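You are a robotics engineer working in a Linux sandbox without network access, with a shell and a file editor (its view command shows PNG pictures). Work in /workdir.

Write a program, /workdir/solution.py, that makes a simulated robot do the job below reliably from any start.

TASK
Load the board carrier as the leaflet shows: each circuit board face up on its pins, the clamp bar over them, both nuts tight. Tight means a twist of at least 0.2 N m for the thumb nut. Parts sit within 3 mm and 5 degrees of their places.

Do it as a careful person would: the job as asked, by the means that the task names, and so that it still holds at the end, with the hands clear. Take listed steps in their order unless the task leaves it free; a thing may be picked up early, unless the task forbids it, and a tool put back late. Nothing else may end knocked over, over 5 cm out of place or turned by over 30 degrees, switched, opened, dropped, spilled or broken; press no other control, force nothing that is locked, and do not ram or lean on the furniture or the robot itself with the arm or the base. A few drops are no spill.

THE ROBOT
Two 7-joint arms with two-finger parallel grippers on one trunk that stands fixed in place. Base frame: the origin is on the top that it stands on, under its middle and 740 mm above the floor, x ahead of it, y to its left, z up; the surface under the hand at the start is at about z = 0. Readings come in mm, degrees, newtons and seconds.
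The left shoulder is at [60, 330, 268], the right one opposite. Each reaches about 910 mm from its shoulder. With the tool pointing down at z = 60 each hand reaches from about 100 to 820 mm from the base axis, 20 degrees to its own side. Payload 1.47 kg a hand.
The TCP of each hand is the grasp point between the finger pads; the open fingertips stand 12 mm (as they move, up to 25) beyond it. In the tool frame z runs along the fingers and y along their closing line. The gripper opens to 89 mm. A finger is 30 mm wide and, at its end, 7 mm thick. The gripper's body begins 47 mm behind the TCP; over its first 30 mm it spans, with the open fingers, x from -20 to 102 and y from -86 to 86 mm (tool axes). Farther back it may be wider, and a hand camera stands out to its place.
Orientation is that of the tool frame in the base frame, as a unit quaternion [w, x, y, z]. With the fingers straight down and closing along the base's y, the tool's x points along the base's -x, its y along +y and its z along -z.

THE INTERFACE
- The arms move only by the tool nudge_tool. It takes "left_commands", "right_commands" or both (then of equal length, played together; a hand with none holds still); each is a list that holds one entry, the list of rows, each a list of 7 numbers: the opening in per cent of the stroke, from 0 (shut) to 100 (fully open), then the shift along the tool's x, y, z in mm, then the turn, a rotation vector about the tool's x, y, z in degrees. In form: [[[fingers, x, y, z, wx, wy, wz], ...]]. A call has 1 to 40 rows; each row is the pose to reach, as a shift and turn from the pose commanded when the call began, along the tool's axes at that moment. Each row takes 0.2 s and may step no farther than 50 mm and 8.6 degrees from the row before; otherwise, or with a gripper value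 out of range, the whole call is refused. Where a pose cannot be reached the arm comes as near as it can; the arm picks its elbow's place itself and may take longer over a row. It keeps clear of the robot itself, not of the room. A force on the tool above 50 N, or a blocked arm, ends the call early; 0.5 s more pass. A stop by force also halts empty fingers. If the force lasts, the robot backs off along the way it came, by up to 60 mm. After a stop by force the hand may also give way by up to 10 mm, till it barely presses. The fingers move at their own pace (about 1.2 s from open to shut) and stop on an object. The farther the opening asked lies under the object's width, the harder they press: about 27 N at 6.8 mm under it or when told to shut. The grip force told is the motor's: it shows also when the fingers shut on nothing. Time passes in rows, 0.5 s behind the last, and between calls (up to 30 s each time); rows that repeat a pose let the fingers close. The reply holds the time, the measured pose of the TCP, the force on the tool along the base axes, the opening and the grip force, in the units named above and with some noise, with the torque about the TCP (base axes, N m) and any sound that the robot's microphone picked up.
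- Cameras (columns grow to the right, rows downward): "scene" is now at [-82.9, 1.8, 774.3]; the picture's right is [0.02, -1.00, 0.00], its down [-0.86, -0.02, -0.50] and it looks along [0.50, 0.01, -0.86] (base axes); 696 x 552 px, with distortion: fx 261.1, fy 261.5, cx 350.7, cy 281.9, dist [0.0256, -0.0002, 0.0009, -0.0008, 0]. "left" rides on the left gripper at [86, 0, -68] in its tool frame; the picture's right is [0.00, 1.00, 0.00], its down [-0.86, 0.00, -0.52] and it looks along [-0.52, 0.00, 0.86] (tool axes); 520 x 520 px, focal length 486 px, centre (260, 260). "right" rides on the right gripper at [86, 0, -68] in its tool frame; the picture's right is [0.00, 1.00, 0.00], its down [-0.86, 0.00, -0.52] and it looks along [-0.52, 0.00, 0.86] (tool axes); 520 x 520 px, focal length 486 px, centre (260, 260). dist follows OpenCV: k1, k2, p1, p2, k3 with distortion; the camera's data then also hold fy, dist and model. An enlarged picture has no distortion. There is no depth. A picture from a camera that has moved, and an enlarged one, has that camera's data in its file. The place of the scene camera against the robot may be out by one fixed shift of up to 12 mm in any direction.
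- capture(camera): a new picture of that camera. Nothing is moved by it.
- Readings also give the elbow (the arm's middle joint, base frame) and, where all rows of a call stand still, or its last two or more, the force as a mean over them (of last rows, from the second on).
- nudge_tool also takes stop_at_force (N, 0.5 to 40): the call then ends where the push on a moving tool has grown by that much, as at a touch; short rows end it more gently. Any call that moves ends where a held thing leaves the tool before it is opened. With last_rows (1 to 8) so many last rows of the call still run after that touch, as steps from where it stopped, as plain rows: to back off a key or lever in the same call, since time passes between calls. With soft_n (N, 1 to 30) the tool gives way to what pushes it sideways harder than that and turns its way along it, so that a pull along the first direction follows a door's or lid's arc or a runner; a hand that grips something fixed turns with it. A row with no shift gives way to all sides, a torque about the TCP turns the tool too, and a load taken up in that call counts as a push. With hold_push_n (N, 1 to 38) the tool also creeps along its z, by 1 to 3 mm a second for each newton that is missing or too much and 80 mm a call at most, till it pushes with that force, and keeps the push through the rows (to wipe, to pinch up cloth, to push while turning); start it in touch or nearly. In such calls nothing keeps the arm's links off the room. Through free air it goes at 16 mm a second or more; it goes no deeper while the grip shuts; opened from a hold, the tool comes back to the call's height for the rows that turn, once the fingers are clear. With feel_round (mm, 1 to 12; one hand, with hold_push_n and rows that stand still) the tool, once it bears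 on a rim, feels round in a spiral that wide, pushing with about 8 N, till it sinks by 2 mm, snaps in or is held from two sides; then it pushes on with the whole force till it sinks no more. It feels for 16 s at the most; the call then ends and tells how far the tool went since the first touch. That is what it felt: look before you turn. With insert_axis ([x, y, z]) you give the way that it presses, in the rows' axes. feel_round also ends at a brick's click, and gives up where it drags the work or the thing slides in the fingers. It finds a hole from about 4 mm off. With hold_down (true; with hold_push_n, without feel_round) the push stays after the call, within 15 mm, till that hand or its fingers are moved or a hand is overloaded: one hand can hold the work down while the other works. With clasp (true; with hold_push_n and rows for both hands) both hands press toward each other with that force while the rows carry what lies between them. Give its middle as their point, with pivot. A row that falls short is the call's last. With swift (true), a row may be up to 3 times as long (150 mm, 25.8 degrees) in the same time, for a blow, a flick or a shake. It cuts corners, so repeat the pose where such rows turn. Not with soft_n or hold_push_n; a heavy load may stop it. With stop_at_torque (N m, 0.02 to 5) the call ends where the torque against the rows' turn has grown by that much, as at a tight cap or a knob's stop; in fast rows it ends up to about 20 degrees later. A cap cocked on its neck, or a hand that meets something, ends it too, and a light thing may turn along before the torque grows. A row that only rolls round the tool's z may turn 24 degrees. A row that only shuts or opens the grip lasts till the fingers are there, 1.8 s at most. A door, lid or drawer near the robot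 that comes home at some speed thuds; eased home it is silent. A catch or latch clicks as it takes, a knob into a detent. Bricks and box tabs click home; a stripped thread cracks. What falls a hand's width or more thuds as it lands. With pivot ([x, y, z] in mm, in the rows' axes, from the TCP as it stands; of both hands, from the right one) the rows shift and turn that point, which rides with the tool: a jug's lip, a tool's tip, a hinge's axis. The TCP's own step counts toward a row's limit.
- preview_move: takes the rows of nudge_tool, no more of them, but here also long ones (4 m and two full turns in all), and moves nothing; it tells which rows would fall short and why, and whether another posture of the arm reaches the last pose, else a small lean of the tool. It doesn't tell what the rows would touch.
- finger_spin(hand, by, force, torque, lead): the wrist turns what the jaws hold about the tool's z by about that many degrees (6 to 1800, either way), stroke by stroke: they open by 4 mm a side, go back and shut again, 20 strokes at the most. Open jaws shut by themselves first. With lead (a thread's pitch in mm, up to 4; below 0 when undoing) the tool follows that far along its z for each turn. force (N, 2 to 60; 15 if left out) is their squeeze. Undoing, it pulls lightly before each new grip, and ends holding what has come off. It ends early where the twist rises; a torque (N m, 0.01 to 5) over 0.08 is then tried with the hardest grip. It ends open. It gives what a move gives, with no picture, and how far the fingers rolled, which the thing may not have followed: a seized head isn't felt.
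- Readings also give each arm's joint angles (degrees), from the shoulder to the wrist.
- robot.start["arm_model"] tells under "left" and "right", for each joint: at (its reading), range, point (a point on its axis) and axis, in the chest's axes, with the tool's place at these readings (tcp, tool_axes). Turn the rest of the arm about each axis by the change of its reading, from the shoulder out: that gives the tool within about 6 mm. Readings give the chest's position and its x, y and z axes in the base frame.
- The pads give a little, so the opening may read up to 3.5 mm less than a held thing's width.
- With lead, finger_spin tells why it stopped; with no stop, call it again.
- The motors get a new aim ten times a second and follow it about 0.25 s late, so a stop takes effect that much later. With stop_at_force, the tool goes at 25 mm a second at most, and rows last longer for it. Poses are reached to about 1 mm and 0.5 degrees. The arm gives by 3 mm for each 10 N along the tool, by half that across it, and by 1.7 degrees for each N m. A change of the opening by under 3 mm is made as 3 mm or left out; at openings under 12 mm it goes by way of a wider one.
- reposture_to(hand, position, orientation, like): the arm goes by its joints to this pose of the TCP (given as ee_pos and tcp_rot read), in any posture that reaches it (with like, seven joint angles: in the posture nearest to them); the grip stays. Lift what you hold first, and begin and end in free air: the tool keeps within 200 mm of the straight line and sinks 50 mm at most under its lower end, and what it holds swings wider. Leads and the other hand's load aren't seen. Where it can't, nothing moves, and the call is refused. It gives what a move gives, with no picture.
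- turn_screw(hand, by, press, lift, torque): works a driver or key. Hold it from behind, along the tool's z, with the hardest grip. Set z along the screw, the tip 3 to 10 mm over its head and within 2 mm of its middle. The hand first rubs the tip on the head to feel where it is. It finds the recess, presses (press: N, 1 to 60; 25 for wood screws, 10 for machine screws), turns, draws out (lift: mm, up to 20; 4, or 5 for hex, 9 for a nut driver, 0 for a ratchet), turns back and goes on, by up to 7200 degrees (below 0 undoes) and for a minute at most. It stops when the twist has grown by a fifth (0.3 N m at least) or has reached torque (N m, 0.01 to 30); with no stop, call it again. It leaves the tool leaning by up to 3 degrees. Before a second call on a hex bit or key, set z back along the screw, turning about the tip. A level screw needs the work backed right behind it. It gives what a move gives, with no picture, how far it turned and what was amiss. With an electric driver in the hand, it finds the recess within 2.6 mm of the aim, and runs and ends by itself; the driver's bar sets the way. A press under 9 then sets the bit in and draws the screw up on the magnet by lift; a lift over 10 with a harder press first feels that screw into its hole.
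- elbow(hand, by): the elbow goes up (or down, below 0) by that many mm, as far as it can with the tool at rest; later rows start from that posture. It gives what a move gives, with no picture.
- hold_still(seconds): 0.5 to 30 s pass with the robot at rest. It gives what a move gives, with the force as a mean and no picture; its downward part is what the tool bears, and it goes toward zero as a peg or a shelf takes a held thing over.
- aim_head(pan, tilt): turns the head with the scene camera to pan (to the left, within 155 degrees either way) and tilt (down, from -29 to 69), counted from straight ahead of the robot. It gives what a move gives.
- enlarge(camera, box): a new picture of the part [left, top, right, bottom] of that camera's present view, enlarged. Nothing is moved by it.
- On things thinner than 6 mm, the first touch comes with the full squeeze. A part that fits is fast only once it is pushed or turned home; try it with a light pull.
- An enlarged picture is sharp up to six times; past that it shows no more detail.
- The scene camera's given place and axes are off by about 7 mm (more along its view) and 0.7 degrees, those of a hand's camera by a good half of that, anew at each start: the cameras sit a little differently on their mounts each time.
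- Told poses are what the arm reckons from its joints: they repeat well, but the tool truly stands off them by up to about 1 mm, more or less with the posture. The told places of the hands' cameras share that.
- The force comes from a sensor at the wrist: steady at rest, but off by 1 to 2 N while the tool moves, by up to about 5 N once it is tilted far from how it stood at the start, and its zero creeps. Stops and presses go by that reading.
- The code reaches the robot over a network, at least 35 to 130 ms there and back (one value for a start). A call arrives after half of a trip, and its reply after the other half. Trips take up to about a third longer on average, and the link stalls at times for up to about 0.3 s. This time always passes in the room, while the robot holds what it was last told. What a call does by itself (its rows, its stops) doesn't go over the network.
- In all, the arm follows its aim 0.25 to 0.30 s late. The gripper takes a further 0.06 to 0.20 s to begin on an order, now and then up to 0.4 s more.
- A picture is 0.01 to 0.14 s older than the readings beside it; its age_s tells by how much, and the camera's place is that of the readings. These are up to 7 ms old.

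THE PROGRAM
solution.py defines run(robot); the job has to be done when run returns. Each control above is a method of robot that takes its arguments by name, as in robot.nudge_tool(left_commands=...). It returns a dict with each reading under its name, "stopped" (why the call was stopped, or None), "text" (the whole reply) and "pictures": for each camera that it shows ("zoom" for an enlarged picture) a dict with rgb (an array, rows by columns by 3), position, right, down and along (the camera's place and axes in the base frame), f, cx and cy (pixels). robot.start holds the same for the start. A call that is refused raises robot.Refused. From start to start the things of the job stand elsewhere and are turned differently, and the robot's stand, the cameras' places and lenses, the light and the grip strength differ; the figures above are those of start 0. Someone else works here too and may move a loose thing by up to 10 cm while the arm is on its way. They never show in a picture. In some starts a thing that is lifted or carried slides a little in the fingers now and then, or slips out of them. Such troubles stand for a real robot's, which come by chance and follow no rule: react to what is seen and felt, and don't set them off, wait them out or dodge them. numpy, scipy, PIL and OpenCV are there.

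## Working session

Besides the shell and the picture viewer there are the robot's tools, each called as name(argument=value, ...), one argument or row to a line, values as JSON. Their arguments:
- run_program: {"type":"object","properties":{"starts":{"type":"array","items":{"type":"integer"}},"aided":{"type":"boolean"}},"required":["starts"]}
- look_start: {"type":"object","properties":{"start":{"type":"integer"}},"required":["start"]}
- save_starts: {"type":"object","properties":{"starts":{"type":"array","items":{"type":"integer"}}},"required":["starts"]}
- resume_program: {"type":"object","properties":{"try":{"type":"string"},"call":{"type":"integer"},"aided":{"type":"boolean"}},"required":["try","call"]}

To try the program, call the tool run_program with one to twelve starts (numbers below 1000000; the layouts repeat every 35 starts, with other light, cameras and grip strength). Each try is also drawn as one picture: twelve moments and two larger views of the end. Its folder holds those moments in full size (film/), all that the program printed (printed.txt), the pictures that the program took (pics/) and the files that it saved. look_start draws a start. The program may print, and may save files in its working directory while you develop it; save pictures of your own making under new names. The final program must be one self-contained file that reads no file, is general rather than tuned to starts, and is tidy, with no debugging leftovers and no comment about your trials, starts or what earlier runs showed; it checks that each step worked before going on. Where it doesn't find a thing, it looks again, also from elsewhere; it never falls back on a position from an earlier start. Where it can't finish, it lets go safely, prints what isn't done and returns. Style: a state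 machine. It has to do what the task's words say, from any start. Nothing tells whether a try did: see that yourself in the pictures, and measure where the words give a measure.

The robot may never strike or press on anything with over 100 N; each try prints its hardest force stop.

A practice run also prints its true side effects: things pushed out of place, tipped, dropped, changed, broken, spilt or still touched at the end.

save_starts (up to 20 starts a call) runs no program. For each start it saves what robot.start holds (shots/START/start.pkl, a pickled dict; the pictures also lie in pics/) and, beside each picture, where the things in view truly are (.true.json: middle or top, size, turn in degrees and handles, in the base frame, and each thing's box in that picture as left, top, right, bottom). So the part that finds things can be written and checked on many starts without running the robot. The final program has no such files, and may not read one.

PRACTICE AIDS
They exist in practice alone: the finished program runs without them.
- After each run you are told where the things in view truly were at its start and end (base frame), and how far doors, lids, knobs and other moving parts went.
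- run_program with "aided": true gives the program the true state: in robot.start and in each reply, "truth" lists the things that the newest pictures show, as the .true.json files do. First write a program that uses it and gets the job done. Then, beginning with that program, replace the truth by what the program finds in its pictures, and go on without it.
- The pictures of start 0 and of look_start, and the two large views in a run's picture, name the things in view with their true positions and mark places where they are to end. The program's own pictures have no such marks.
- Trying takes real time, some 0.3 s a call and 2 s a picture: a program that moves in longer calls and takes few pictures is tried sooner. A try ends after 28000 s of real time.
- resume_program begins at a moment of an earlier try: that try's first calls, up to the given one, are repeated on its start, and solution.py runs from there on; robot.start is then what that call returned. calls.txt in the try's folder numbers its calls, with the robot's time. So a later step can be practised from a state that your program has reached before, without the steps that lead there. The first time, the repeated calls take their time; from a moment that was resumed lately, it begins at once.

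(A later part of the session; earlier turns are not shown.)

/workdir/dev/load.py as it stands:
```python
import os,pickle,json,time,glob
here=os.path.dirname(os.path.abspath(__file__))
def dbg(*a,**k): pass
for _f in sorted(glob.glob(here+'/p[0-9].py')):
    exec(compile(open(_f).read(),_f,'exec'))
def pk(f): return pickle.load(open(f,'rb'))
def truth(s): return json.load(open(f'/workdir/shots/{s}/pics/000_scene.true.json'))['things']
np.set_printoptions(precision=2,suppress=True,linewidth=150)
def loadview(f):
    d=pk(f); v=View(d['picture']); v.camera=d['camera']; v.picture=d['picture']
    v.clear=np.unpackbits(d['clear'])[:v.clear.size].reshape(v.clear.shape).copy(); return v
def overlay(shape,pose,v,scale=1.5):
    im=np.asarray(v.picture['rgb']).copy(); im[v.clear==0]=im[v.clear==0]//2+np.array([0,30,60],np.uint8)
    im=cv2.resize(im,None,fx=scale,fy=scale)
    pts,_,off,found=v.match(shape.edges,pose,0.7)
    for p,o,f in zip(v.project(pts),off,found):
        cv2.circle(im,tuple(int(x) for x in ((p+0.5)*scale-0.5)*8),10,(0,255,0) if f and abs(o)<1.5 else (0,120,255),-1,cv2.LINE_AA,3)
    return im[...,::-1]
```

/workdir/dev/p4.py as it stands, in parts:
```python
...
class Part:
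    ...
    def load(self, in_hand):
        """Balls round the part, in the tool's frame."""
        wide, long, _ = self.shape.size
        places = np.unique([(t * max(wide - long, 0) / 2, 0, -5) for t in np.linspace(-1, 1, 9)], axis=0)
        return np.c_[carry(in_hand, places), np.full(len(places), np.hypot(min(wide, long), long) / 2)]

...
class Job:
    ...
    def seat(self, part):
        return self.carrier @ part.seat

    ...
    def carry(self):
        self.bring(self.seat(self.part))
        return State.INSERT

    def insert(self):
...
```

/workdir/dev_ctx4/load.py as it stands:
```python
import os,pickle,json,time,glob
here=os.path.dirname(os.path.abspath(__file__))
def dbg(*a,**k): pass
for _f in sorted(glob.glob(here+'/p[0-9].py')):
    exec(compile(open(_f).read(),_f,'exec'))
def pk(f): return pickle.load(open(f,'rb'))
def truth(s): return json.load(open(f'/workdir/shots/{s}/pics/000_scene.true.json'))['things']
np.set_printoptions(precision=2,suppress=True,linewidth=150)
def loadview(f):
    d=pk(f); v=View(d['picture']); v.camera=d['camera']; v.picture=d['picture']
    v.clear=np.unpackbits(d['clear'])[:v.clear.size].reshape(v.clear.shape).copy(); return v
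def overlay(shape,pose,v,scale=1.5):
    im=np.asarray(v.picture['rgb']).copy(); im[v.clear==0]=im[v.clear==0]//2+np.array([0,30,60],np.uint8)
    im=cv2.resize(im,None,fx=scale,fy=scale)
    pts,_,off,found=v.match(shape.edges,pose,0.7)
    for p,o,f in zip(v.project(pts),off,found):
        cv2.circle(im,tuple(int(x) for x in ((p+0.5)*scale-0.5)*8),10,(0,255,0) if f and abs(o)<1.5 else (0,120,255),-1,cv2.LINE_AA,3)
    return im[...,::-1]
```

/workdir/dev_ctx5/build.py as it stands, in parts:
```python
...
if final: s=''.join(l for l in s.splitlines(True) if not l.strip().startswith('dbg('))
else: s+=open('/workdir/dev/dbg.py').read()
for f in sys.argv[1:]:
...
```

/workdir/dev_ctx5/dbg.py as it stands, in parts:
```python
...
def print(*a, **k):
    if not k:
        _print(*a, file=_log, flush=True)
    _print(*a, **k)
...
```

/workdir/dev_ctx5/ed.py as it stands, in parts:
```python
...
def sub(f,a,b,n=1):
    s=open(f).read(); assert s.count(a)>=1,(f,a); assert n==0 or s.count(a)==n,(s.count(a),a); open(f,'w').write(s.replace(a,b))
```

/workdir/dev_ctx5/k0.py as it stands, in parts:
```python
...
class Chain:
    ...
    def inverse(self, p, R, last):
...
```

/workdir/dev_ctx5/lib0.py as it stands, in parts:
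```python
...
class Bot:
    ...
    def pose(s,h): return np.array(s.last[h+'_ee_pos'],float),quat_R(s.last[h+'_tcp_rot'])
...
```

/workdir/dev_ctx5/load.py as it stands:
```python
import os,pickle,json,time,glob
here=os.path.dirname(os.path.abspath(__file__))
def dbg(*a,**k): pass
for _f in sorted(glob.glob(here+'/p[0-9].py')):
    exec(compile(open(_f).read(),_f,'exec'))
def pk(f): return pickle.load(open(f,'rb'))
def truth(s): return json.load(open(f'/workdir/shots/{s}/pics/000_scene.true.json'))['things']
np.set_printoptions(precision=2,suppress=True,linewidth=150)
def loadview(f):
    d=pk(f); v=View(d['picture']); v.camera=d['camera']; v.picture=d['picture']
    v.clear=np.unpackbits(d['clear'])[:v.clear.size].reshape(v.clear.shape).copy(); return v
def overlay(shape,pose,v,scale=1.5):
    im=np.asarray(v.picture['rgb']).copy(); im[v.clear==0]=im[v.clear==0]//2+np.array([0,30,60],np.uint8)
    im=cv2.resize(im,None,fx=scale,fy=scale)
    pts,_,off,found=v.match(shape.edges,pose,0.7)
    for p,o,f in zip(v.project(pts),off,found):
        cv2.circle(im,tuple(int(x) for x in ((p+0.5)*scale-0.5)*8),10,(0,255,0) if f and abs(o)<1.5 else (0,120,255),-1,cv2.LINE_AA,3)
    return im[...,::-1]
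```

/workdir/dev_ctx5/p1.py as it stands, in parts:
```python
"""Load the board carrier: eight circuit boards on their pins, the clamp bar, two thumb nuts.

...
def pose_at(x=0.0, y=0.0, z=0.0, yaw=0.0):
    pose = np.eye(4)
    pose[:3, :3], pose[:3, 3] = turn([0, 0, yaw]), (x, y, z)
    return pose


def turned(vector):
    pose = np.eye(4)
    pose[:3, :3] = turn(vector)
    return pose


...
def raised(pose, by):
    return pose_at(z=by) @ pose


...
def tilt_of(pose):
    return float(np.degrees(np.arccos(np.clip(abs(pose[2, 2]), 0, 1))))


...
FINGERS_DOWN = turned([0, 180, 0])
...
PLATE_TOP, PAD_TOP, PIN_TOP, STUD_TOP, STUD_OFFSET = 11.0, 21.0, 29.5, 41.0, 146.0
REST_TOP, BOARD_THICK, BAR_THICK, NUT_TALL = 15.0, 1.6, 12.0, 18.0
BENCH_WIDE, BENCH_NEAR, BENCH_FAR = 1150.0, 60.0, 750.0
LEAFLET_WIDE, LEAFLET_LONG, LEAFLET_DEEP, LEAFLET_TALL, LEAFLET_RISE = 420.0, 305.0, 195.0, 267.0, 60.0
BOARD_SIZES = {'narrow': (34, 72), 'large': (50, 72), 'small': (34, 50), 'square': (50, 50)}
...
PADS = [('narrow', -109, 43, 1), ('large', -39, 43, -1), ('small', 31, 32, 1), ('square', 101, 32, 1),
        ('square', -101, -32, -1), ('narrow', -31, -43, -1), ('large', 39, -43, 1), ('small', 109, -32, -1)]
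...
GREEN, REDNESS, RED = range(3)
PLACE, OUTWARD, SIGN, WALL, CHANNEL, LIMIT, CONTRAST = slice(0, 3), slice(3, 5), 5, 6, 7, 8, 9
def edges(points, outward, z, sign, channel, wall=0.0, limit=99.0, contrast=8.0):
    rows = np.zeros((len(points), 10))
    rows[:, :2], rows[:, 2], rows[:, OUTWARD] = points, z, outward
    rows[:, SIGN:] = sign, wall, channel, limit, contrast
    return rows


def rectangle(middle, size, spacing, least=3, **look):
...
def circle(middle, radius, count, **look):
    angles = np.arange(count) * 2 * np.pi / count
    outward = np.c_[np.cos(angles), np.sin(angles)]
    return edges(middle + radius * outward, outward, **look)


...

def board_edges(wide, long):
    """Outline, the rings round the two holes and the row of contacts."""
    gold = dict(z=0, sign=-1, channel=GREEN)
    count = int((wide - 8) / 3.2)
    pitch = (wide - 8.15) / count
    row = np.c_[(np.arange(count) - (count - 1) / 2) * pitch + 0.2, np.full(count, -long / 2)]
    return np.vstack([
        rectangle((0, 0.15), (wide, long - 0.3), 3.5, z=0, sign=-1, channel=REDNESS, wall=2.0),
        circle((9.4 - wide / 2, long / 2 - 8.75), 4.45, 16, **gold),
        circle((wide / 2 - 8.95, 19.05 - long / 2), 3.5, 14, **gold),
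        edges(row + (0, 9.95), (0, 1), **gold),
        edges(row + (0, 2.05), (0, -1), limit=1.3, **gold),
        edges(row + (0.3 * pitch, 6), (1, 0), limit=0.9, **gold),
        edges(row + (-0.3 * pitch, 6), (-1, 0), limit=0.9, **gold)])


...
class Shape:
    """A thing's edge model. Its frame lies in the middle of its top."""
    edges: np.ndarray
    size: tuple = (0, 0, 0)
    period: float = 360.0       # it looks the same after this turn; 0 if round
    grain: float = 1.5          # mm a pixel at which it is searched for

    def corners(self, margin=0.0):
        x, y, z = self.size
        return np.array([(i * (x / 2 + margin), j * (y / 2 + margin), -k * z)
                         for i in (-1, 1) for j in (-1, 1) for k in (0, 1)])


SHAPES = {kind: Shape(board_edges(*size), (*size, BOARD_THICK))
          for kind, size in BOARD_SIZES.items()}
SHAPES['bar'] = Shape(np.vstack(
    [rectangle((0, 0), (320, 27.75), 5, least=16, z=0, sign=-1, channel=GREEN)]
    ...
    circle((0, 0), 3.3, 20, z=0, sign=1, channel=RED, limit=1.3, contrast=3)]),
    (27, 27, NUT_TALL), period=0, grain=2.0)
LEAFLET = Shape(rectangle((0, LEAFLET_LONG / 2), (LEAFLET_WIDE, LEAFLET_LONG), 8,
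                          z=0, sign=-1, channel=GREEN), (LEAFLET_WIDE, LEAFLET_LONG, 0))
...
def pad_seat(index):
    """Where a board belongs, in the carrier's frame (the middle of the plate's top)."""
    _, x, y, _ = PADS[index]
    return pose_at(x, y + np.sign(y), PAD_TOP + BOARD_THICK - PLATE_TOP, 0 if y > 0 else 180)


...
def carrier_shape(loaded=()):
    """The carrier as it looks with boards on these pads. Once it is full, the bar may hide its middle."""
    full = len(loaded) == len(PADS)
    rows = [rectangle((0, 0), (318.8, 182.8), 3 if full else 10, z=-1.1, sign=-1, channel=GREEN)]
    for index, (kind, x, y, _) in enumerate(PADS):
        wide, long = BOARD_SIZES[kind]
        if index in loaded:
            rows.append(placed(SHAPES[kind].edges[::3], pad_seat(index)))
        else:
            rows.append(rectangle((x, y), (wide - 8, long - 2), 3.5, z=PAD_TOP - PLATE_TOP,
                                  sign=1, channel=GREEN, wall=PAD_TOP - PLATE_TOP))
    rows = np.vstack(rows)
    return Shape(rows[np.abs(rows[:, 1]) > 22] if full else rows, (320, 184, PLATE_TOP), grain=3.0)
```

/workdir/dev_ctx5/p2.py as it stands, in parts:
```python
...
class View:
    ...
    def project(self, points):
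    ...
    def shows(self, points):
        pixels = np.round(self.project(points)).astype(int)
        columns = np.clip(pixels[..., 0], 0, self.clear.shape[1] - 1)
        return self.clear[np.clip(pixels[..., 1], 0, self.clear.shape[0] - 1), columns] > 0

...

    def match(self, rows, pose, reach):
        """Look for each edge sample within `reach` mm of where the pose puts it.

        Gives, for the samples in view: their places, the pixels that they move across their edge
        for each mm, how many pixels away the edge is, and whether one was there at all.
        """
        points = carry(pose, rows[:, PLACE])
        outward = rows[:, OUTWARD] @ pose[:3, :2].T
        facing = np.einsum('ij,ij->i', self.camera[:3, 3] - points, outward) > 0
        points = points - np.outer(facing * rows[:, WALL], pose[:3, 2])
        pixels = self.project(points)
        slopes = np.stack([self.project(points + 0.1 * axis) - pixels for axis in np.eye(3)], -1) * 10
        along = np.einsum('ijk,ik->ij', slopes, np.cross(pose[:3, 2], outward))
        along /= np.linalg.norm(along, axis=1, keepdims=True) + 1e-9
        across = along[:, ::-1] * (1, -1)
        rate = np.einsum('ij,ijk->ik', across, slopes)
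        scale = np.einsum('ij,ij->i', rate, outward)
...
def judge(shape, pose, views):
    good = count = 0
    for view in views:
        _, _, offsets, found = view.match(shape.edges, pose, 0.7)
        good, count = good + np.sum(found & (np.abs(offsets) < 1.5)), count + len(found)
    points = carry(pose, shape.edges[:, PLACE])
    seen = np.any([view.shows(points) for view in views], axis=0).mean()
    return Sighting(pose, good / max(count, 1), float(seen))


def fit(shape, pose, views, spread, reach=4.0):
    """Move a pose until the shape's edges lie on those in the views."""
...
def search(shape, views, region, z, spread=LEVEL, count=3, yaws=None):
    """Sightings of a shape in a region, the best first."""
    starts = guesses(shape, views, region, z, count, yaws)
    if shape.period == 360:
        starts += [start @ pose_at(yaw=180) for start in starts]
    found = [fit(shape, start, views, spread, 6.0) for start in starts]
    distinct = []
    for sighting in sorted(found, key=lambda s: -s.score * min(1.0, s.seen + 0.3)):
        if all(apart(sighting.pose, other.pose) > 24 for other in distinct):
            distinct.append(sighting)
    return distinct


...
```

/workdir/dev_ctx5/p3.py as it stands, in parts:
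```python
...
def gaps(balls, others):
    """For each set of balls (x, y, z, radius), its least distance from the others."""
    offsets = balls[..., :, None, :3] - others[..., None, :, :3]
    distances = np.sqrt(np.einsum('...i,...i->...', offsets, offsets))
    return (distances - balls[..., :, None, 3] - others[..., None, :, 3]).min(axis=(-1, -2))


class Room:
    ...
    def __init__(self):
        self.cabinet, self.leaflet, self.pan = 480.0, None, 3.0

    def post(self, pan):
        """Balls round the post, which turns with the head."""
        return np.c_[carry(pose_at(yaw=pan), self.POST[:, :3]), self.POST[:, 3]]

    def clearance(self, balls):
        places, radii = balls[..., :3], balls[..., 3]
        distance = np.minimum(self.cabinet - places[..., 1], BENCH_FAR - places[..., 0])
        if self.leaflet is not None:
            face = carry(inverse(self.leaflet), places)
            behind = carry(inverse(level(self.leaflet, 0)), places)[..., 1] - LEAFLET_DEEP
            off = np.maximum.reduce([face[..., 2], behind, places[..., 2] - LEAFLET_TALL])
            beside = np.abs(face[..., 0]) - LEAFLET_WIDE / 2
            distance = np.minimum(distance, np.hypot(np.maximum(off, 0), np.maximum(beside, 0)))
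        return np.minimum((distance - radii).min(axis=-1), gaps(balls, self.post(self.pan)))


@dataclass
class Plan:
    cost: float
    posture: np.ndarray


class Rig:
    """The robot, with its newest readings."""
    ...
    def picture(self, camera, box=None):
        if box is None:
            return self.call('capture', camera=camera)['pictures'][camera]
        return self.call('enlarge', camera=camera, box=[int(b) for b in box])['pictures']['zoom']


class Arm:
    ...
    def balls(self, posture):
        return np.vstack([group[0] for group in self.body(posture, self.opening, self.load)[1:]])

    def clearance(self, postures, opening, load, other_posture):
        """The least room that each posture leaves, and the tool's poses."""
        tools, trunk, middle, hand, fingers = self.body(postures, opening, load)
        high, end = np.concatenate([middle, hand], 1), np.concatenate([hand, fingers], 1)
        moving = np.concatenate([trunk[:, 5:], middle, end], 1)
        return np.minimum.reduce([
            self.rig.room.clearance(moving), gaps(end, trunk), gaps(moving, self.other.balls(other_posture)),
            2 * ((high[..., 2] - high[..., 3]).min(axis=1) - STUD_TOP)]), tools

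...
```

View /workdir/m0.png

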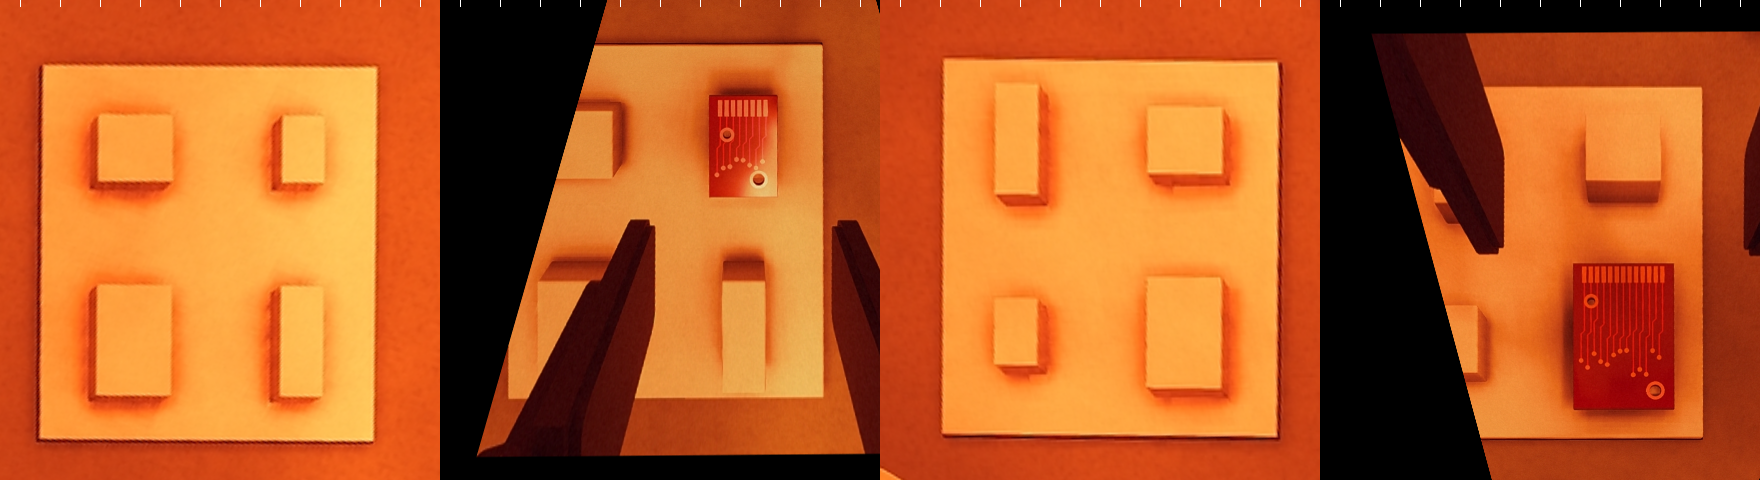

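```bash
cd /workdir
grep -a "TRUTH" runs/023_start*/log.txt | awk '{ $1=$1; print }' | sed 's/runs\/023_//; s/\/log.txt: TRUTH//; s/circuit board//' | sort -u | head -40; ls runs/022_start46/v10[34]* runs/022_start46/v112*; cat dev/mont.py
```

```text
start0 board carrier [325.0, -30.0, 20.0] -81.0 0 [0.0, 41.0]
start0 clamp bar [473.0, -31.0, 6.0] -91.0 0 [0.0, 12.0]
start0 large  [385.0, -227.0, 4.0] -116.0 6 [0.0, 7.0]
start0 narrow  [345.0, 117.0, 16.0] -87.0 16 [10.0, 23.0]
start0 narrow  [347.0, 116.0, 11.0] -83.0 0 [10.0, 12.0]
start0 narrow  [347.0, 117.0, 11.0] -83.0 0 [10.0, 12.0]
start0 small  [305.0, 156.0, 1.0] -54.0 0 [0.0, 2.0]
start0 square  [403.0, -78.0, 18.0] -105.0 17 [7.0, 28.0]
start0 thumb nut [523.0, -158.0, 9.0] -129.0 0 [0.0, 18.0]
start0 thumb nut [532.0, 242.0, 9.0] 94.0 0 [0.0, 18.0]
start1 board carrier [303.0, -35.0, 20.0] 77.0 0 [0.0, 41.0]
start1 clamp bar [463.0, -53.0, 6.0] -89.0 0 [0.0, 12.0]
start1 large  [223.0, -176.0, 12.0] -71.0 16 [0.0, 24.0]
start1 small  [281.0, 36.0, 23.0] -86.0 0 [23.0, 24.0]
start1 square  [308.0, -233.0, 4.0] 88.0 7 [0.0, 8.0]
start1 square  [345.0, 170.0, 1.0] -88.0 0 [0.0, 2.0]
start1 thumb nut [498.0, -366.0, 9.0] 175.0 0 [0.0, 18.0]
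start1 thumb nut [516.0, -99.0, 9.0] 78.0 0 [0.0, 18.0]
start37 board carrier [292.0, -9.0, 20.0] -92.0 0 [0.0, 41.0]
start37 clamp bar [472.0, -96.0, 6.0] 89.0 0 [0.0, 12.0]
start37 large  [294.0, -76.0, 26.0] -59.0 7 [20.0, 32.0]
start37 narrow  [334.0, 266.0, 5.0] -89.0 0 [4.0, 6.0]
start37 small  [297.0, 159.0, 8.0] 90.0 22 [0.0, 15.0]
start37 small  [302.0, 140.0, 34.0] 123.0 70 [10.0, 57.0]
start37 square  [268.0, -246.0, 11.0] 119.0 23 [0.0, 21.0]
start37 square  [350.0, 144.0, 11.0] -101.0 0 [10.0, 12.0]
start37 thumb nut [348.0, 413.0, 9.0] 153.0 0 [0.0, 18.0]
start37 thumb nut [441.0, -294.0, 9.0] 113.0 0 [0.0, 18.0]
start4 board carrier [291.0, 187.0, 20.0] -87.0 0 [0.0, 41.0]
start4 clamp bar [463.0, 208.0, 6.0] -90.0 0 [0.0, 12.0]
start4 large  [269.0, 74.0, 28.0] -119.0 13 [18.0, 38.0]
start4 narrow  [193.0, -7.0, 5.0] 66.0 10 [0.0, 9.0]
start4 narrow  [396.0, 454.0, 17.0] -98.0 0 [17.0, 18.0]
start4 small  [252.0, -47.0, 4.0] 55.0 12 [0.0, 9.0]
start4 small  [327.0, 265.0, 16.0] 93.0 160 [10.0, 23.0]
start4 square  [269.0, 84.0, 32.0] 51.0 13 [24.0, 39.0]
start4 thumb nut [504.0, -28.0, 9.0] 18.0 0 [0.0, 18.0]
start4 thumb nut [619.0, 403.0, 9.0] 15.0 0 [0.0, 18.0]
runs/022_start46/v103_right.pkl
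runs/022_start46/v103_right_nut.jpg
runs/022_start46/v104_left.pkl
runs/022_start46/v104_left_nut.jpg
runs/022_start46/v112_left.pkl
runs/022_start46/v112_left_nut.jpg
import sys,cv2,numpy as np
fs=sys.argv[2:]; n=int(sys.argv[1])
ims=[cv2.imread(f) for f in fs]
s=min(780,1560//n)
ims=[cv2.putText(cv2.resize(i,(s,int(s*i.shape[0]/i.shape[1])),interpolation=cv2.INTER_AREA),f.split('/')[-1],(5,20),0,0.6,(255,255,255),2) for i,f in zip(ims,fs)]
h=max(i.shape[0] for i in ims); ims=[np.pad(i,((0,h-i.shape[0]),(0,0),(0,0))) for i in ims]
while len(ims)%n: ims.append(ims[0]*0)
cv2.imwrite('/workdir/m0.png',np.vstack([np.hstack(ims[i:i+n]) for i in range(0,len(ims),n)]))
```

```bash
cd /workdir && python - <<'E'
import sys; sys.path.insert(0,'dev')
from load import *
import glob
tiles=[]
for f in ['v103_right','v104_left','v112_left']:
    v=loadview(f'runs/022_start46/{f}.pkl'); im=np.asarray(v.picture['rgb'])
    tiles.append(im[...,::-1])
# face-down board
for f in sorted(glob.glob('runs/023_start4/v*.pkl'))[::-1]:
    v=loadview(f); p=np.array([[327,265,16.]])
    if v.shows(p)[0] and v.focal[0]>400 and len(tiles)<6:
        c=v.project(p)[0]; s=np.linalg.norm(v.project(p+(0,60,0))[0]-c); print(f,c,s)
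        im=cv2.getRectSubPix(np.asarray(v.picture['rgb']),(int(2*s),int(2*s)),tuple(map(float,c))); tiles.append(cv2.resize(im,(520,520),interpolation=cv2.INTER_CUBIC)[...,::-1])
while len(tiles)<6: tiles.append(tiles[0]*0)
cv2.imwrite('m0.png',np.vstack([np.hstack(tiles[:3]),np.hstack(tiles[3:6])]))
E
```

```text
runs/023_start4/v071_scene.pkl [523.16 278.5 ] 58.218660317485295
runs/023_start4/v070_scene.pkl [150.84 260.48] 56.93824065545011
runs/023_start4/v065_scene.pkl [523.06 278.5 ] 58.218198604573445
```

View /workdir/m0.png

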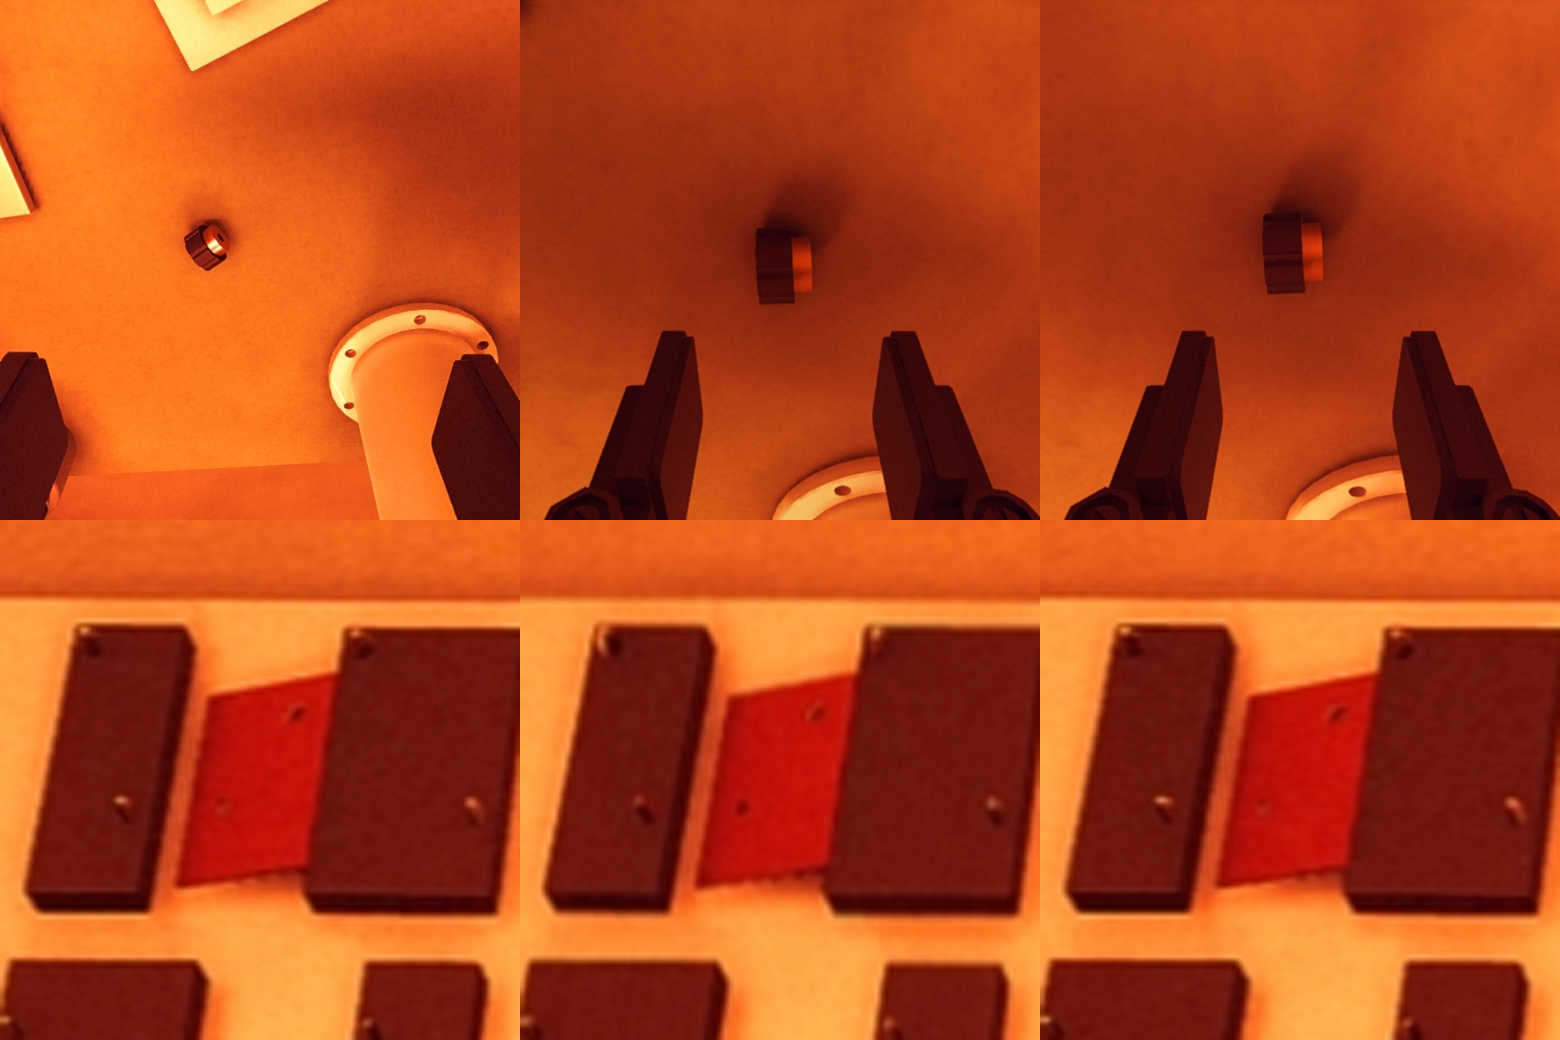

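```bash
cd /workdir && cat dev/ed.py && cat dev/t_dry.py && cat > dev/t_grip.py <<'E'
# offline: how often is there a grip for a board that has settled somewhere on the terrain?
import sys; sys.path.insert(0,'dev')
from load import *
from scipy.optimize import linprog
def holes(w,l): return [(9.4-w/2,l/2-8.75),(w/2-8.95,19.05-l/2)]
class Ground:
    def __init__(s,boxes,m=1.0):
        s.frames=inverse(np.array([b[0] for b in boxes])); s.halves=np.array([b[1:] for b in boxes])/2+m
    def depth(s,p):
        local=p@s.frames[:,:3,:3].transpose(0,2,1)+s.frames[:,None,:3,3]
        inside=np.all(np.abs(local[...,:2])<s.halves[:,None],-1)
        return np.maximum(-p[:,2],np.where(inside,-local[...,2],-np.inf).max(0))
rng=np.random.default_rng(0)
def world(k):
    C=pose_at(0,0,11); b=[(C,320,184)]
    R=pose_at(310,0,0,10)
    for i,(kind,x,y,side) in enumerate(PADS):
        w,l=BOARD_SIZES[kind]; seat=C@pad_seat(i)
        b+=[(raised(seat,-1.6),w-8,l-2)]+[(seat@pose_at(hx,hy,6.9),4,4) for hx,hy in holes(w,l)]
        if i<k: b+=[(seat,w,l)]
    for j,(i,x,y) in enumerate(((0,-42,48),(2,-42,-48),(3,42,48),(6,42,-48))):
        w,l=BOARD_SIZES[PADS[i][0]]; h=R@pose_at(x,y)
        b+=[(raised(h,4),85,95),(raised(h,15),w-12,l-16)]+([(raised(h,16.6),w,l)] if i>k else [])
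    b+=[(pose_at(s*146,0,41),6,6) for s in(-1,1)]
    return b
FING=np.array([(x,y,z) for x in np.linspace(-15,15,5) for y in (1,6,11.5,18) for z in (0,-10,-20,-30) if y<12 or z<0])
def best(place,w,l,G,rolls,leans,shifts):
    out=[]
    for yaw,lean,shift in product((90,-90,0,180)[::2],leans,shifts):
        width,span=(w,l) if yaw%180 else (l,w)
        base=pose_at(yaw=yaw)@FINGERS_DOWN
        cross=np.degrees(np.arcsin((place@base)[2,1]))
        for share in rolls:
            roll=cross*share
            depth=min(7.5,10-15*abs(np.sin(np.radians(lean))))
            tip=base@pose_at(shift,0,depth+width/2*abs(np.sin(np.radians(roll))))@turned([roll,0,0])@turned([0,lean,0])
            wd=width*np.cos(np.radians(roll))
            pts=np.vstack([(FING+(0,wd/2,0))*(1,s,1) for s in(-1,1)])
            tip=raised(tip,max(0,G.depth(carry(place@tip,pts)).max()/place[2,2]))
            e=carry(inverse(base)@tip,[[(x,s*wd/2,0) for x in np.linspace(-15,15,11)] for s in(-1,1)])
            d=np.where(np.abs(e[...,0])<span/2-2,e[...,2],-9)
            cornerin=(np.abs(e[...,0])<span/2-2)[0,[0,-1]][np.argmax(e[0,[0,-1],2])]
            bite=d.max(1).min()-(2 if abs(lean)<10 or not cornerin else 0)
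            out.append((bite,yaw,lean,shift,share))
    return max(out)
res=[]
for n in range(300):
    k=rng.integers(8); b=world(k); w,l=BOARD_SIZES[PADS[k][0]]
    P=pose_at(rng.uniform(-100,370),rng.uniform(-110,110),0,rng.uniform(0,360))
    uv=np.array([(u,v,0) for u in np.linspace(-w/2,w/2,w//2) for v in np.linspace(-l/2,l/2,l//2)])
    h=Ground(b,0).depth(carry(P,uv))
    r=linprog([1,0,0],A_ub=-np.c_[np.ones(len(uv)),uv[:,:2]],b_ub=-h,bounds=[(None,None)]*3).x
    place=raised(P,r[0]+1.6)@turned(np.degrees([np.arctan(r[2]),-np.arctan(r[1]),0]))
    G=Ground(b)
    res.append((tilt_of(place),best(place,w,l,G,[0],(0,15,-15,28,-28),(0,8,-8,16,-16))[0],best(place,w,l,G,[0],(0,15,-15,28,-28),(0,7,-7,14,-14,21,-21,28,-28))[0],best(place,w,l,G,[0,.5,1],(0,15,-15,28,-28),(0,7,-7,14,-14,21,-21,28,-28))[0]))
res=np.array(res)
print('tilt pct',np.percentile(res[:,0],[25,50,75,90,97]))
for c in (1,2,3): print([np.mean(res[:,c]>t).round(2) for t in (0.5,1.0,1.4,2.5,4)])
print(res[res[:,2]<1.0])
E
time python dev/t_grip.py
```

```text
p1,p2,p3,p4=('/workdir/dev/p%d.py'%i for i in (1,2,3,4))
def sub(f,a,b,n=1):
    s=open(f).read(); assert s.count(a)>=1,(f,a); assert n==0 or s.count(a)==n,(s.count(a),a); open(f,'w').write(s.replace(a,b))
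import sys; sys.path.insert(0,'/workdir/dev')
import load
from load import *
from types import SimpleNamespace as NS
EDGE={}
class Fake:
    class Refused(Exception): pass
    def __init__(s,n):
        s.start=pk(f'/workdir/shots/{n}/start.pkl'); s.r=dict(s.start); s.minroom=99; s.nrolls=0; s.ngo=0
    def set(s,side,q,pose):
        s.r=dict(s.r); s.r[side+'_joint angles']=list(q); s.r[side+'_ee_pos']=list(pose[:3,3]); s.r[side+'_tcp_rot']=list(np.roll(Rotation.from_matrix(pose[:3,:3]).as_quat(),1)); s.r['stopped']=None
    def reposture_to(s,hand,position,like,orientation):
        a=s.job.rig.arms[hand]; s.set(hand,like,a.chain.forward(np.array([like]))[0][0]); s.ngo+=1; return s.r
    def hold_still(s,seconds): s.r['stopped']=None; return s.r
    def aim_head(s,**k): s.r['stopped']=None; return s.r
    def nudge_tool(s,left_commands=None,right_commands=None,**k):
        side='left' if left_commands else 'right'; rows=(left_commands or right_commands)[0]; a=s.job.rig.arms[side]
        assert len(rows)<=40
        row=np.array(rows[-1]); pose=a.pose@stepped(np.eye(4),row[1:]); q=a.posture.copy()
        if np.abs(row[1:]).max()>0:
            if abs(row[6])>3 and np.abs(row[[1,2,4,5]]).max()==0: q[6]-=a.out*row[6]; s.nrolls+=1
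            else:
                Q=a.chain.postures(pose)
                if not len(Q): print('   !! unreachable',pose[:3,3])
                else:
                    d=np.abs(Q-q)@np.array([.3,1,.3,1,1,1,1]); q=Q[d.argmin()]
                    if d.min()>70: print('   !! jump',d.min(),a.posture,q)
            room=a.clearance(q[None],a.opening,a.load,a.other.posture)[0][0]
            if room<5: print('   !! room',room,s.job.part.name,pose[:3,3])
            s.minroom=min(s.minroom,room)
        s.set(side,q,pose); s.r[side+'_opening']=row[0]*.89; return s.r
class Dry(Job):
    def survey(s):
        if s.carrier is None:
            T=s.T; c=[t for t in T if 'carrier' in t['name']][0]; s.carrier=pose_at(*c['centre'][:2],PLATE_TOP,c['yaw'])
            l=[t for t in T if 'leaflet' in t['name']][0]
            s.rig.room.leaflet=pose_at(*l['centre'][:2],0,l['yaw'])@pose_at(y=-96)@turned([60,0,0])
            left=s.rig.arms['left']; s.rig.room.cabinet=max(480,(left.balls(left.posture)@(0,1,0,1)).max()+15)
            for a in s.arms: a.park()
            s.turn_post_away(); s.note.append('pan%d'%s.rig.room.pan)
            rest=[t for t in T if 'rest' in t['name']]
            s.rig.room.cabinet=max(485,max(t['centre'][1] for t in rest)+200)
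            for a in s.arms[::-1]:
                plans=[]
                for yaw in range(0,360,20): plans+=filter(None,[a.plan([pose_at(*s.carrier[:2,3],165,yaw)@FINGERS_DOWN@pose_at(x=70)],STROKE)])
                plans=sorted((p for p in plans if p.cost<4),key=lambda p:p.posture[6])
                if len(plans)<8: print('   !! calib',a.side,len(plans))
                for i in np.linspace(0,len(plans)-1,4).round().astype(int): a.travel(plans[i])
            for p in s.parts: p.place=pose_at(y=400*p.side)@s.seat(p)
            for kind in SHAPES:
                P=[pose_at(*t['centre'][:2],HANDLING[kind].tops[0],t['yaw']) for t in T if kind in t['name']]
                parts=[p for p in s.parts if p.kind==kind]
                if len(P)<len(parts):
                    if kind=='nut': P.append(pose_at(180,-470,18))
                    else:
                        r=max(rest,key=lambda t:t['centre'][1]) if kind!='narrow' else min(rest,key=lambda t:t['centre'][1])
                        off={'small':(-42,-48,0),'large':(42,-48,180),'narrow':(42,-48,180)}[kind]
                        P.append(pose_at(*r['centre'][:2],16.6,r['yaw'])@pose_at(off[0],off[1],0,off[2]))
                for i,j in zip(*linear_sum_assignment([[apart(p.place,x) for x in P] for p in parts])): parts[i].place,parts[i].seen=P[j],True
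        for a in s.arms: a.park()
        s.scene_is_fresh=True; return State.CHOOSE
    def sight(s,view,near,radius): return s.part.place
    def is_gripped(s): return True
    def is_seated(s,view): return True
    def measure_hold(s,v): pass
    def measure_carrier(s,v): pass
    def lower(s,goal,entry):
        h=6.3 if s.part.kind=='nut' and entry!=8 else 0
        t=goal@inverse(s.in_hand); s.arm.glide(raised(t,entry+4)); s.arm.glide(raised(t,h)); return h
    def screw(s,limit,target):
        a=s.arm; s.note.append('arc %d/%d'%(a.free_roll(1,35,a.posture),a.free_roll(1,35,a.posture)+a.free_roll(-1,35,a.posture)))
        Job.screw(s,min(limit,400),target); a.glide(raised(a.aim,min(0,s.seat(s.part)[2,3]+1-(a.pose@s.in_hand)[2,3]))); return 10,1
Arm.look=lambda s:None
load.fit=lambda shape,pose,*a:Sighting(pose,1,1)
def dbg2(what,*a):
    if what=='print' and a[0]=='pick': J.note.append('%s%.1f%s'%(a[1][0][1][0].upper(),a[1][0][0],'/lean%d'%a[1][0][3] if a[1][0][3] else ''))
    if what=='state' and a[0].name=='STAGE': J.note.append('STAGE')
load.dbg=dbg2
for n in map(int,sys.argv[1:]):
    t0=time.time(); f=Fake(n); J=f.job=Dry(f); J.T=truth(n); J.note=[]
    print('== %d'%n,end=' '); J.run(); print('   ',' '.join(J.note),'| room %.0f go %d cab %.0f %.0fs'%(f.minroom,f.ngo,J.rig.room.cabinet,time.time()-t0),flush=True)
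tilt pct [ 6.18 14.45 20.77 27.69 35.46]
[np.float64(1.0), np.float64(1.0), np.float64(1.0), np.float64(0.95), np.float64(0.89)]
[np.float64(1.0), np.float64(1.0), np.float64(1.0), np.float64(0.95), np.float64(0.89)]
[np.float64(1.0), np.float64(1.0), np.float64(1.0), np.float64(0.95), np.float64(0.9)]
[]
real	0m46.688s
user	0m45.467s
sys	0m0.228s
```

```bash
cd /workdir && python - <<'E'
import sys; sys.path.insert(0,'dev')
from ed import *
# ---- p1
sub(p1,'''REST_TOP, BOARD_THICK, BAR_THICK, NUT_TALL = 15.0, 1.6, 12.0, 18.0
''','''REST_PLATE, REST_TOP, REST_CELL = 4.0, 15.0, (85, 95)
BOARD_THICK, BAR_THICK = 1.6, 12.0
NUT_TALL, HEAD_TALL, HEAD_RADIUS, COLLAR_RADIUS = 18.0, 12.0, 13.3, 10.0
CARRIER_SIZE = (320, 184)
''')
sub(p1,'''def board_edges(wide, long):
    """Outline, the rings round the two holes and the row of contacts."""
    gold = dict(z=0, sign=-1, channel=GREEN)
''','''def board_holes(wide, long):
    return (9.4 - wide / 2, long / 2 - 8.75), (wide / 2 - 8.95, 19.05 - long / 2)


def board_outline(wide, long):
    return rectangle((0, 0.15), (wide, long - 0.3), 3.5, z=0, sign=-1, channel=REDNESS, wall=2.0)


def board_edges(wide, long):
    """Outline, the rings round the two holes and the row of contacts."""
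    gold, (big, small) = dict(z=0, sign=-1, channel=GREEN), board_holes(wide, long)
''')
sub(p1,'''        rectangle((0, 0.15), (wide, long - 0.3), 3.5, z=0, sign=-1, channel=REDNESS, wall=2.0),
        circle((9.4 - wide / 2, long / 2 - 8.75), 4.45, 16, **gold),
        circle((wide / 2 - 8.95, 19.05 - long / 2), 3.5, 14, **gold),
''','''        board_outline(wide, long), circle(big, 4.45, 16, **gold), circle(small, 3.5, 14, **gold),
''')
sub(p1,'''    grain: float = 1.5          # mm a pixel at which it is searched for

''','''    grain: float = 1.5          # mm a pixel at which it is searched for
    doubts: tuple = (0,)        # turns by which a search may be out

    def outline(self, camera):
        """The edges that show from this place in the shape's frame."""
        return self.edges

''')
sub(p1,'''SHAPES = {kind: Shape(board_edges(*size), (*size, BOARD_THICK))
          for kind, size in BOARD_SIZES.items()}
''','''class FallenNut(Shape):
    """A nut that doesn't stand upright. What shows is its dark head, less what the bright collar hides."""

    def __init__(self, body, size, **more):
        self.body = body    # the nut's own frame
        super().__init__(self.outline(np.array([0, 0, 1e4])), size, grain=2.0, **more)

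    def outline(self, camera):
        mask, z = np.zeros((256, 256), np.uint8), carry(self.body, (0, 0, -HEAD_TALL / 2))[2]
        drums = [(HEAD_RADIUS, (0, -HEAD_TALL), 1)]
        if carry(inverse(self.body), camera)[2] < -HEAD_TALL:
            drums.append((COLLAR_RADIUS, (-HEAD_TALL, -NUT_TALL), 0))
        for radius, ends, value in drums:
            rays = carry(self.body, np.vstack([circle((0, 0), radius, 36, z=end, sign=1, channel=RED)[:, PLACE]
                                               for end in ends])) - camera
            flat = camera[:2] + rays[:, :2] * (z - camera[2]) / rays[:, 2:]
            cv2.fillConvexPoly(mask, cv2.convexHull(np.round(4 * flat + 128).astype(np.int32)), value)
        cells = np.vstack(cv2.findContours(mask, cv2.RETR_LIST, cv2.CHAIN_APPROX_NONE)[0])[::6, 0]
        slopes = np.stack(np.gradient(cv2.GaussianBlur(np.float32(mask), (0, 0), 3))[::-1], -1)
        outward = -slopes[cells[:, 1], cells[:, 0]]
        outward /= np.linalg.norm(outward, axis=1, keepdims=True) + 1e-9
        return edges((cells - 128) / 4, outward, z, sign=1, channel=RED)


SHAPES = {}
for kind, size in BOARD_SIZES.items():
    SHAPES[kind] = Shape(board_edges(*size), (*size, BOARD_THICK), doubts=(0, 180))
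    SHAPES[f'{kind} overturned'] = Shape(board_outline(*size), (*size, BOARD_THICK), period=180)
''')
sub(p1,'''    (27, 27, NUT_TALL), period=0, grain=2.0)
''','''    (26, 26, NUT_TALL), period=0, grain=2.0)
SHAPES['nut overturned'] = FallenNut(pose_at(z=-HEAD_TALL) @ turned([180, 0, 0]), (26, 26, HEAD_TALL), period=0)
SHAPES['nut on its side'] = FallenNut(pose_at(-HEAD_TALL / 2, 0, -HEAD_RADIUS) @ turned([0, -90, 0]),
                                      (HEAD_TALL, 26, 2 * HEAD_RADIUS), doubts=tuple(range(0, 360, 30)))
''')
sub(p1,"(320, 184, PLATE_TOP), grain=3.0)","(*CARRIER_SIZE, PLATE_TOP), grain=3.0)")
s=open(p1).read()
s+='''

class Ground:
    """The bench and the things on it, as boxes: the pose of each one's top, and its size."""

    def __init__(self, boxes):
        self.frames = inverse(np.array([pose for pose, _ in boxes]))
        self.halves = np.array([size for _, size in boxes])[:, None] / 2 + 1

    def depth(self, points):
        """How deep the deepest of these points lies in the ground; below 0 if all are over it."""
        local = points @ self.frames[:, :3, :3].transpose(0, 2, 1) + self.frames[:, None, :3, 3]
        inside = np.all(np.abs(local[..., :2]) < self.halves, axis=-1)
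        return -local[inside, 2].min(initial=points[:, 2].min())
'''
open(p1,'w').write(s)
# ---- p2
sub(p2,"def match(self, rows, pose, reach):","def match(self, shape, pose, reach):")
sub(p2,'''        points = carry(pose, rows[:, PLACE])
        outward = rows[:, OUTWARD] @ pose[:3, :2].T
''','''        rows = shape.outline(carry(inverse(pose), self.camera[:3, 3]))
        points = carry(pose, rows[:, PLACE])
        outward = rows[:, OUTWARD] @ pose[:3, :2].T
''')
sub(p2,"view.match(shape.edges,","view.match(shape,",3)
sub(p2,'''    starts = guesses(shape, views, region, z, count, yaws)
    if shape.period == 360:
        starts += [start @ pose_at(yaw=180) for start in starts]
    found = [fit(shape, start, views, spread, 6.0) for start in starts]
''','''    found = [fit(shape, start @ pose_at(yaw=yaw), views, spread, 6.0)
             for start in guesses(shape, views, region, z, count, yaws) for yaw in shape.doubts]
''')
sub('dev/dbg.py',"v.match(shape.edges,","v.match(shape,")
sub('dev/load.py',"v.match(shape.edges,","v.match(shape,")
sub(p1,"(*CARRIER_SIZE, PLATE_TOP), grain=3.0)","(*CARRIER_SIZE, PLATE_TOP),\n                 grain=3.0, doubts=(0, 180))")
# ---- p3
sub(p3,"self.cabinet, self.leaflet, self.pan = 480.0, None, 3.0","self.cabinet, self.leaflet, self.carrier, self.pan = 480.0, None, None, 3.0")
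sub(p3,'''        return np.minimum((distance - radii).min(axis=-1), gaps(balls, self.post(self.pan)))
''','''        return np.minimum((distance - radii).min(axis=-1), gaps(balls, self.post(self.pan)))

    def headroom(self, balls):
        """How high each set of balls stays over the carrier and the lower things round it."""
        tops = STUD_TOP
        if self.carrier is not None:
            beside = np.abs(carry(inverse(self.carrier), balls[..., :3])[..., :2]) - np.divide(CARRIER_SIZE, 2)
            tops = np.where(beside.max(axis=-1) < balls[..., 3], STUD_TOP, NUT_TALL)
        return (balls[..., 2] - balls[..., 3] - tops).min(axis=-1)
''')
sub(p3,"2 * ((high[..., 2] - high[..., 3]).min(axis=1) - STUD_TOP)]), tools","2 * self.rig.room.headroom(high)]), tools")
E
grep -n "handling.width\|self.grip\b\|self.grip \|scene_is_fresh" dev/p4.py | wc -l
```

```text
21
```

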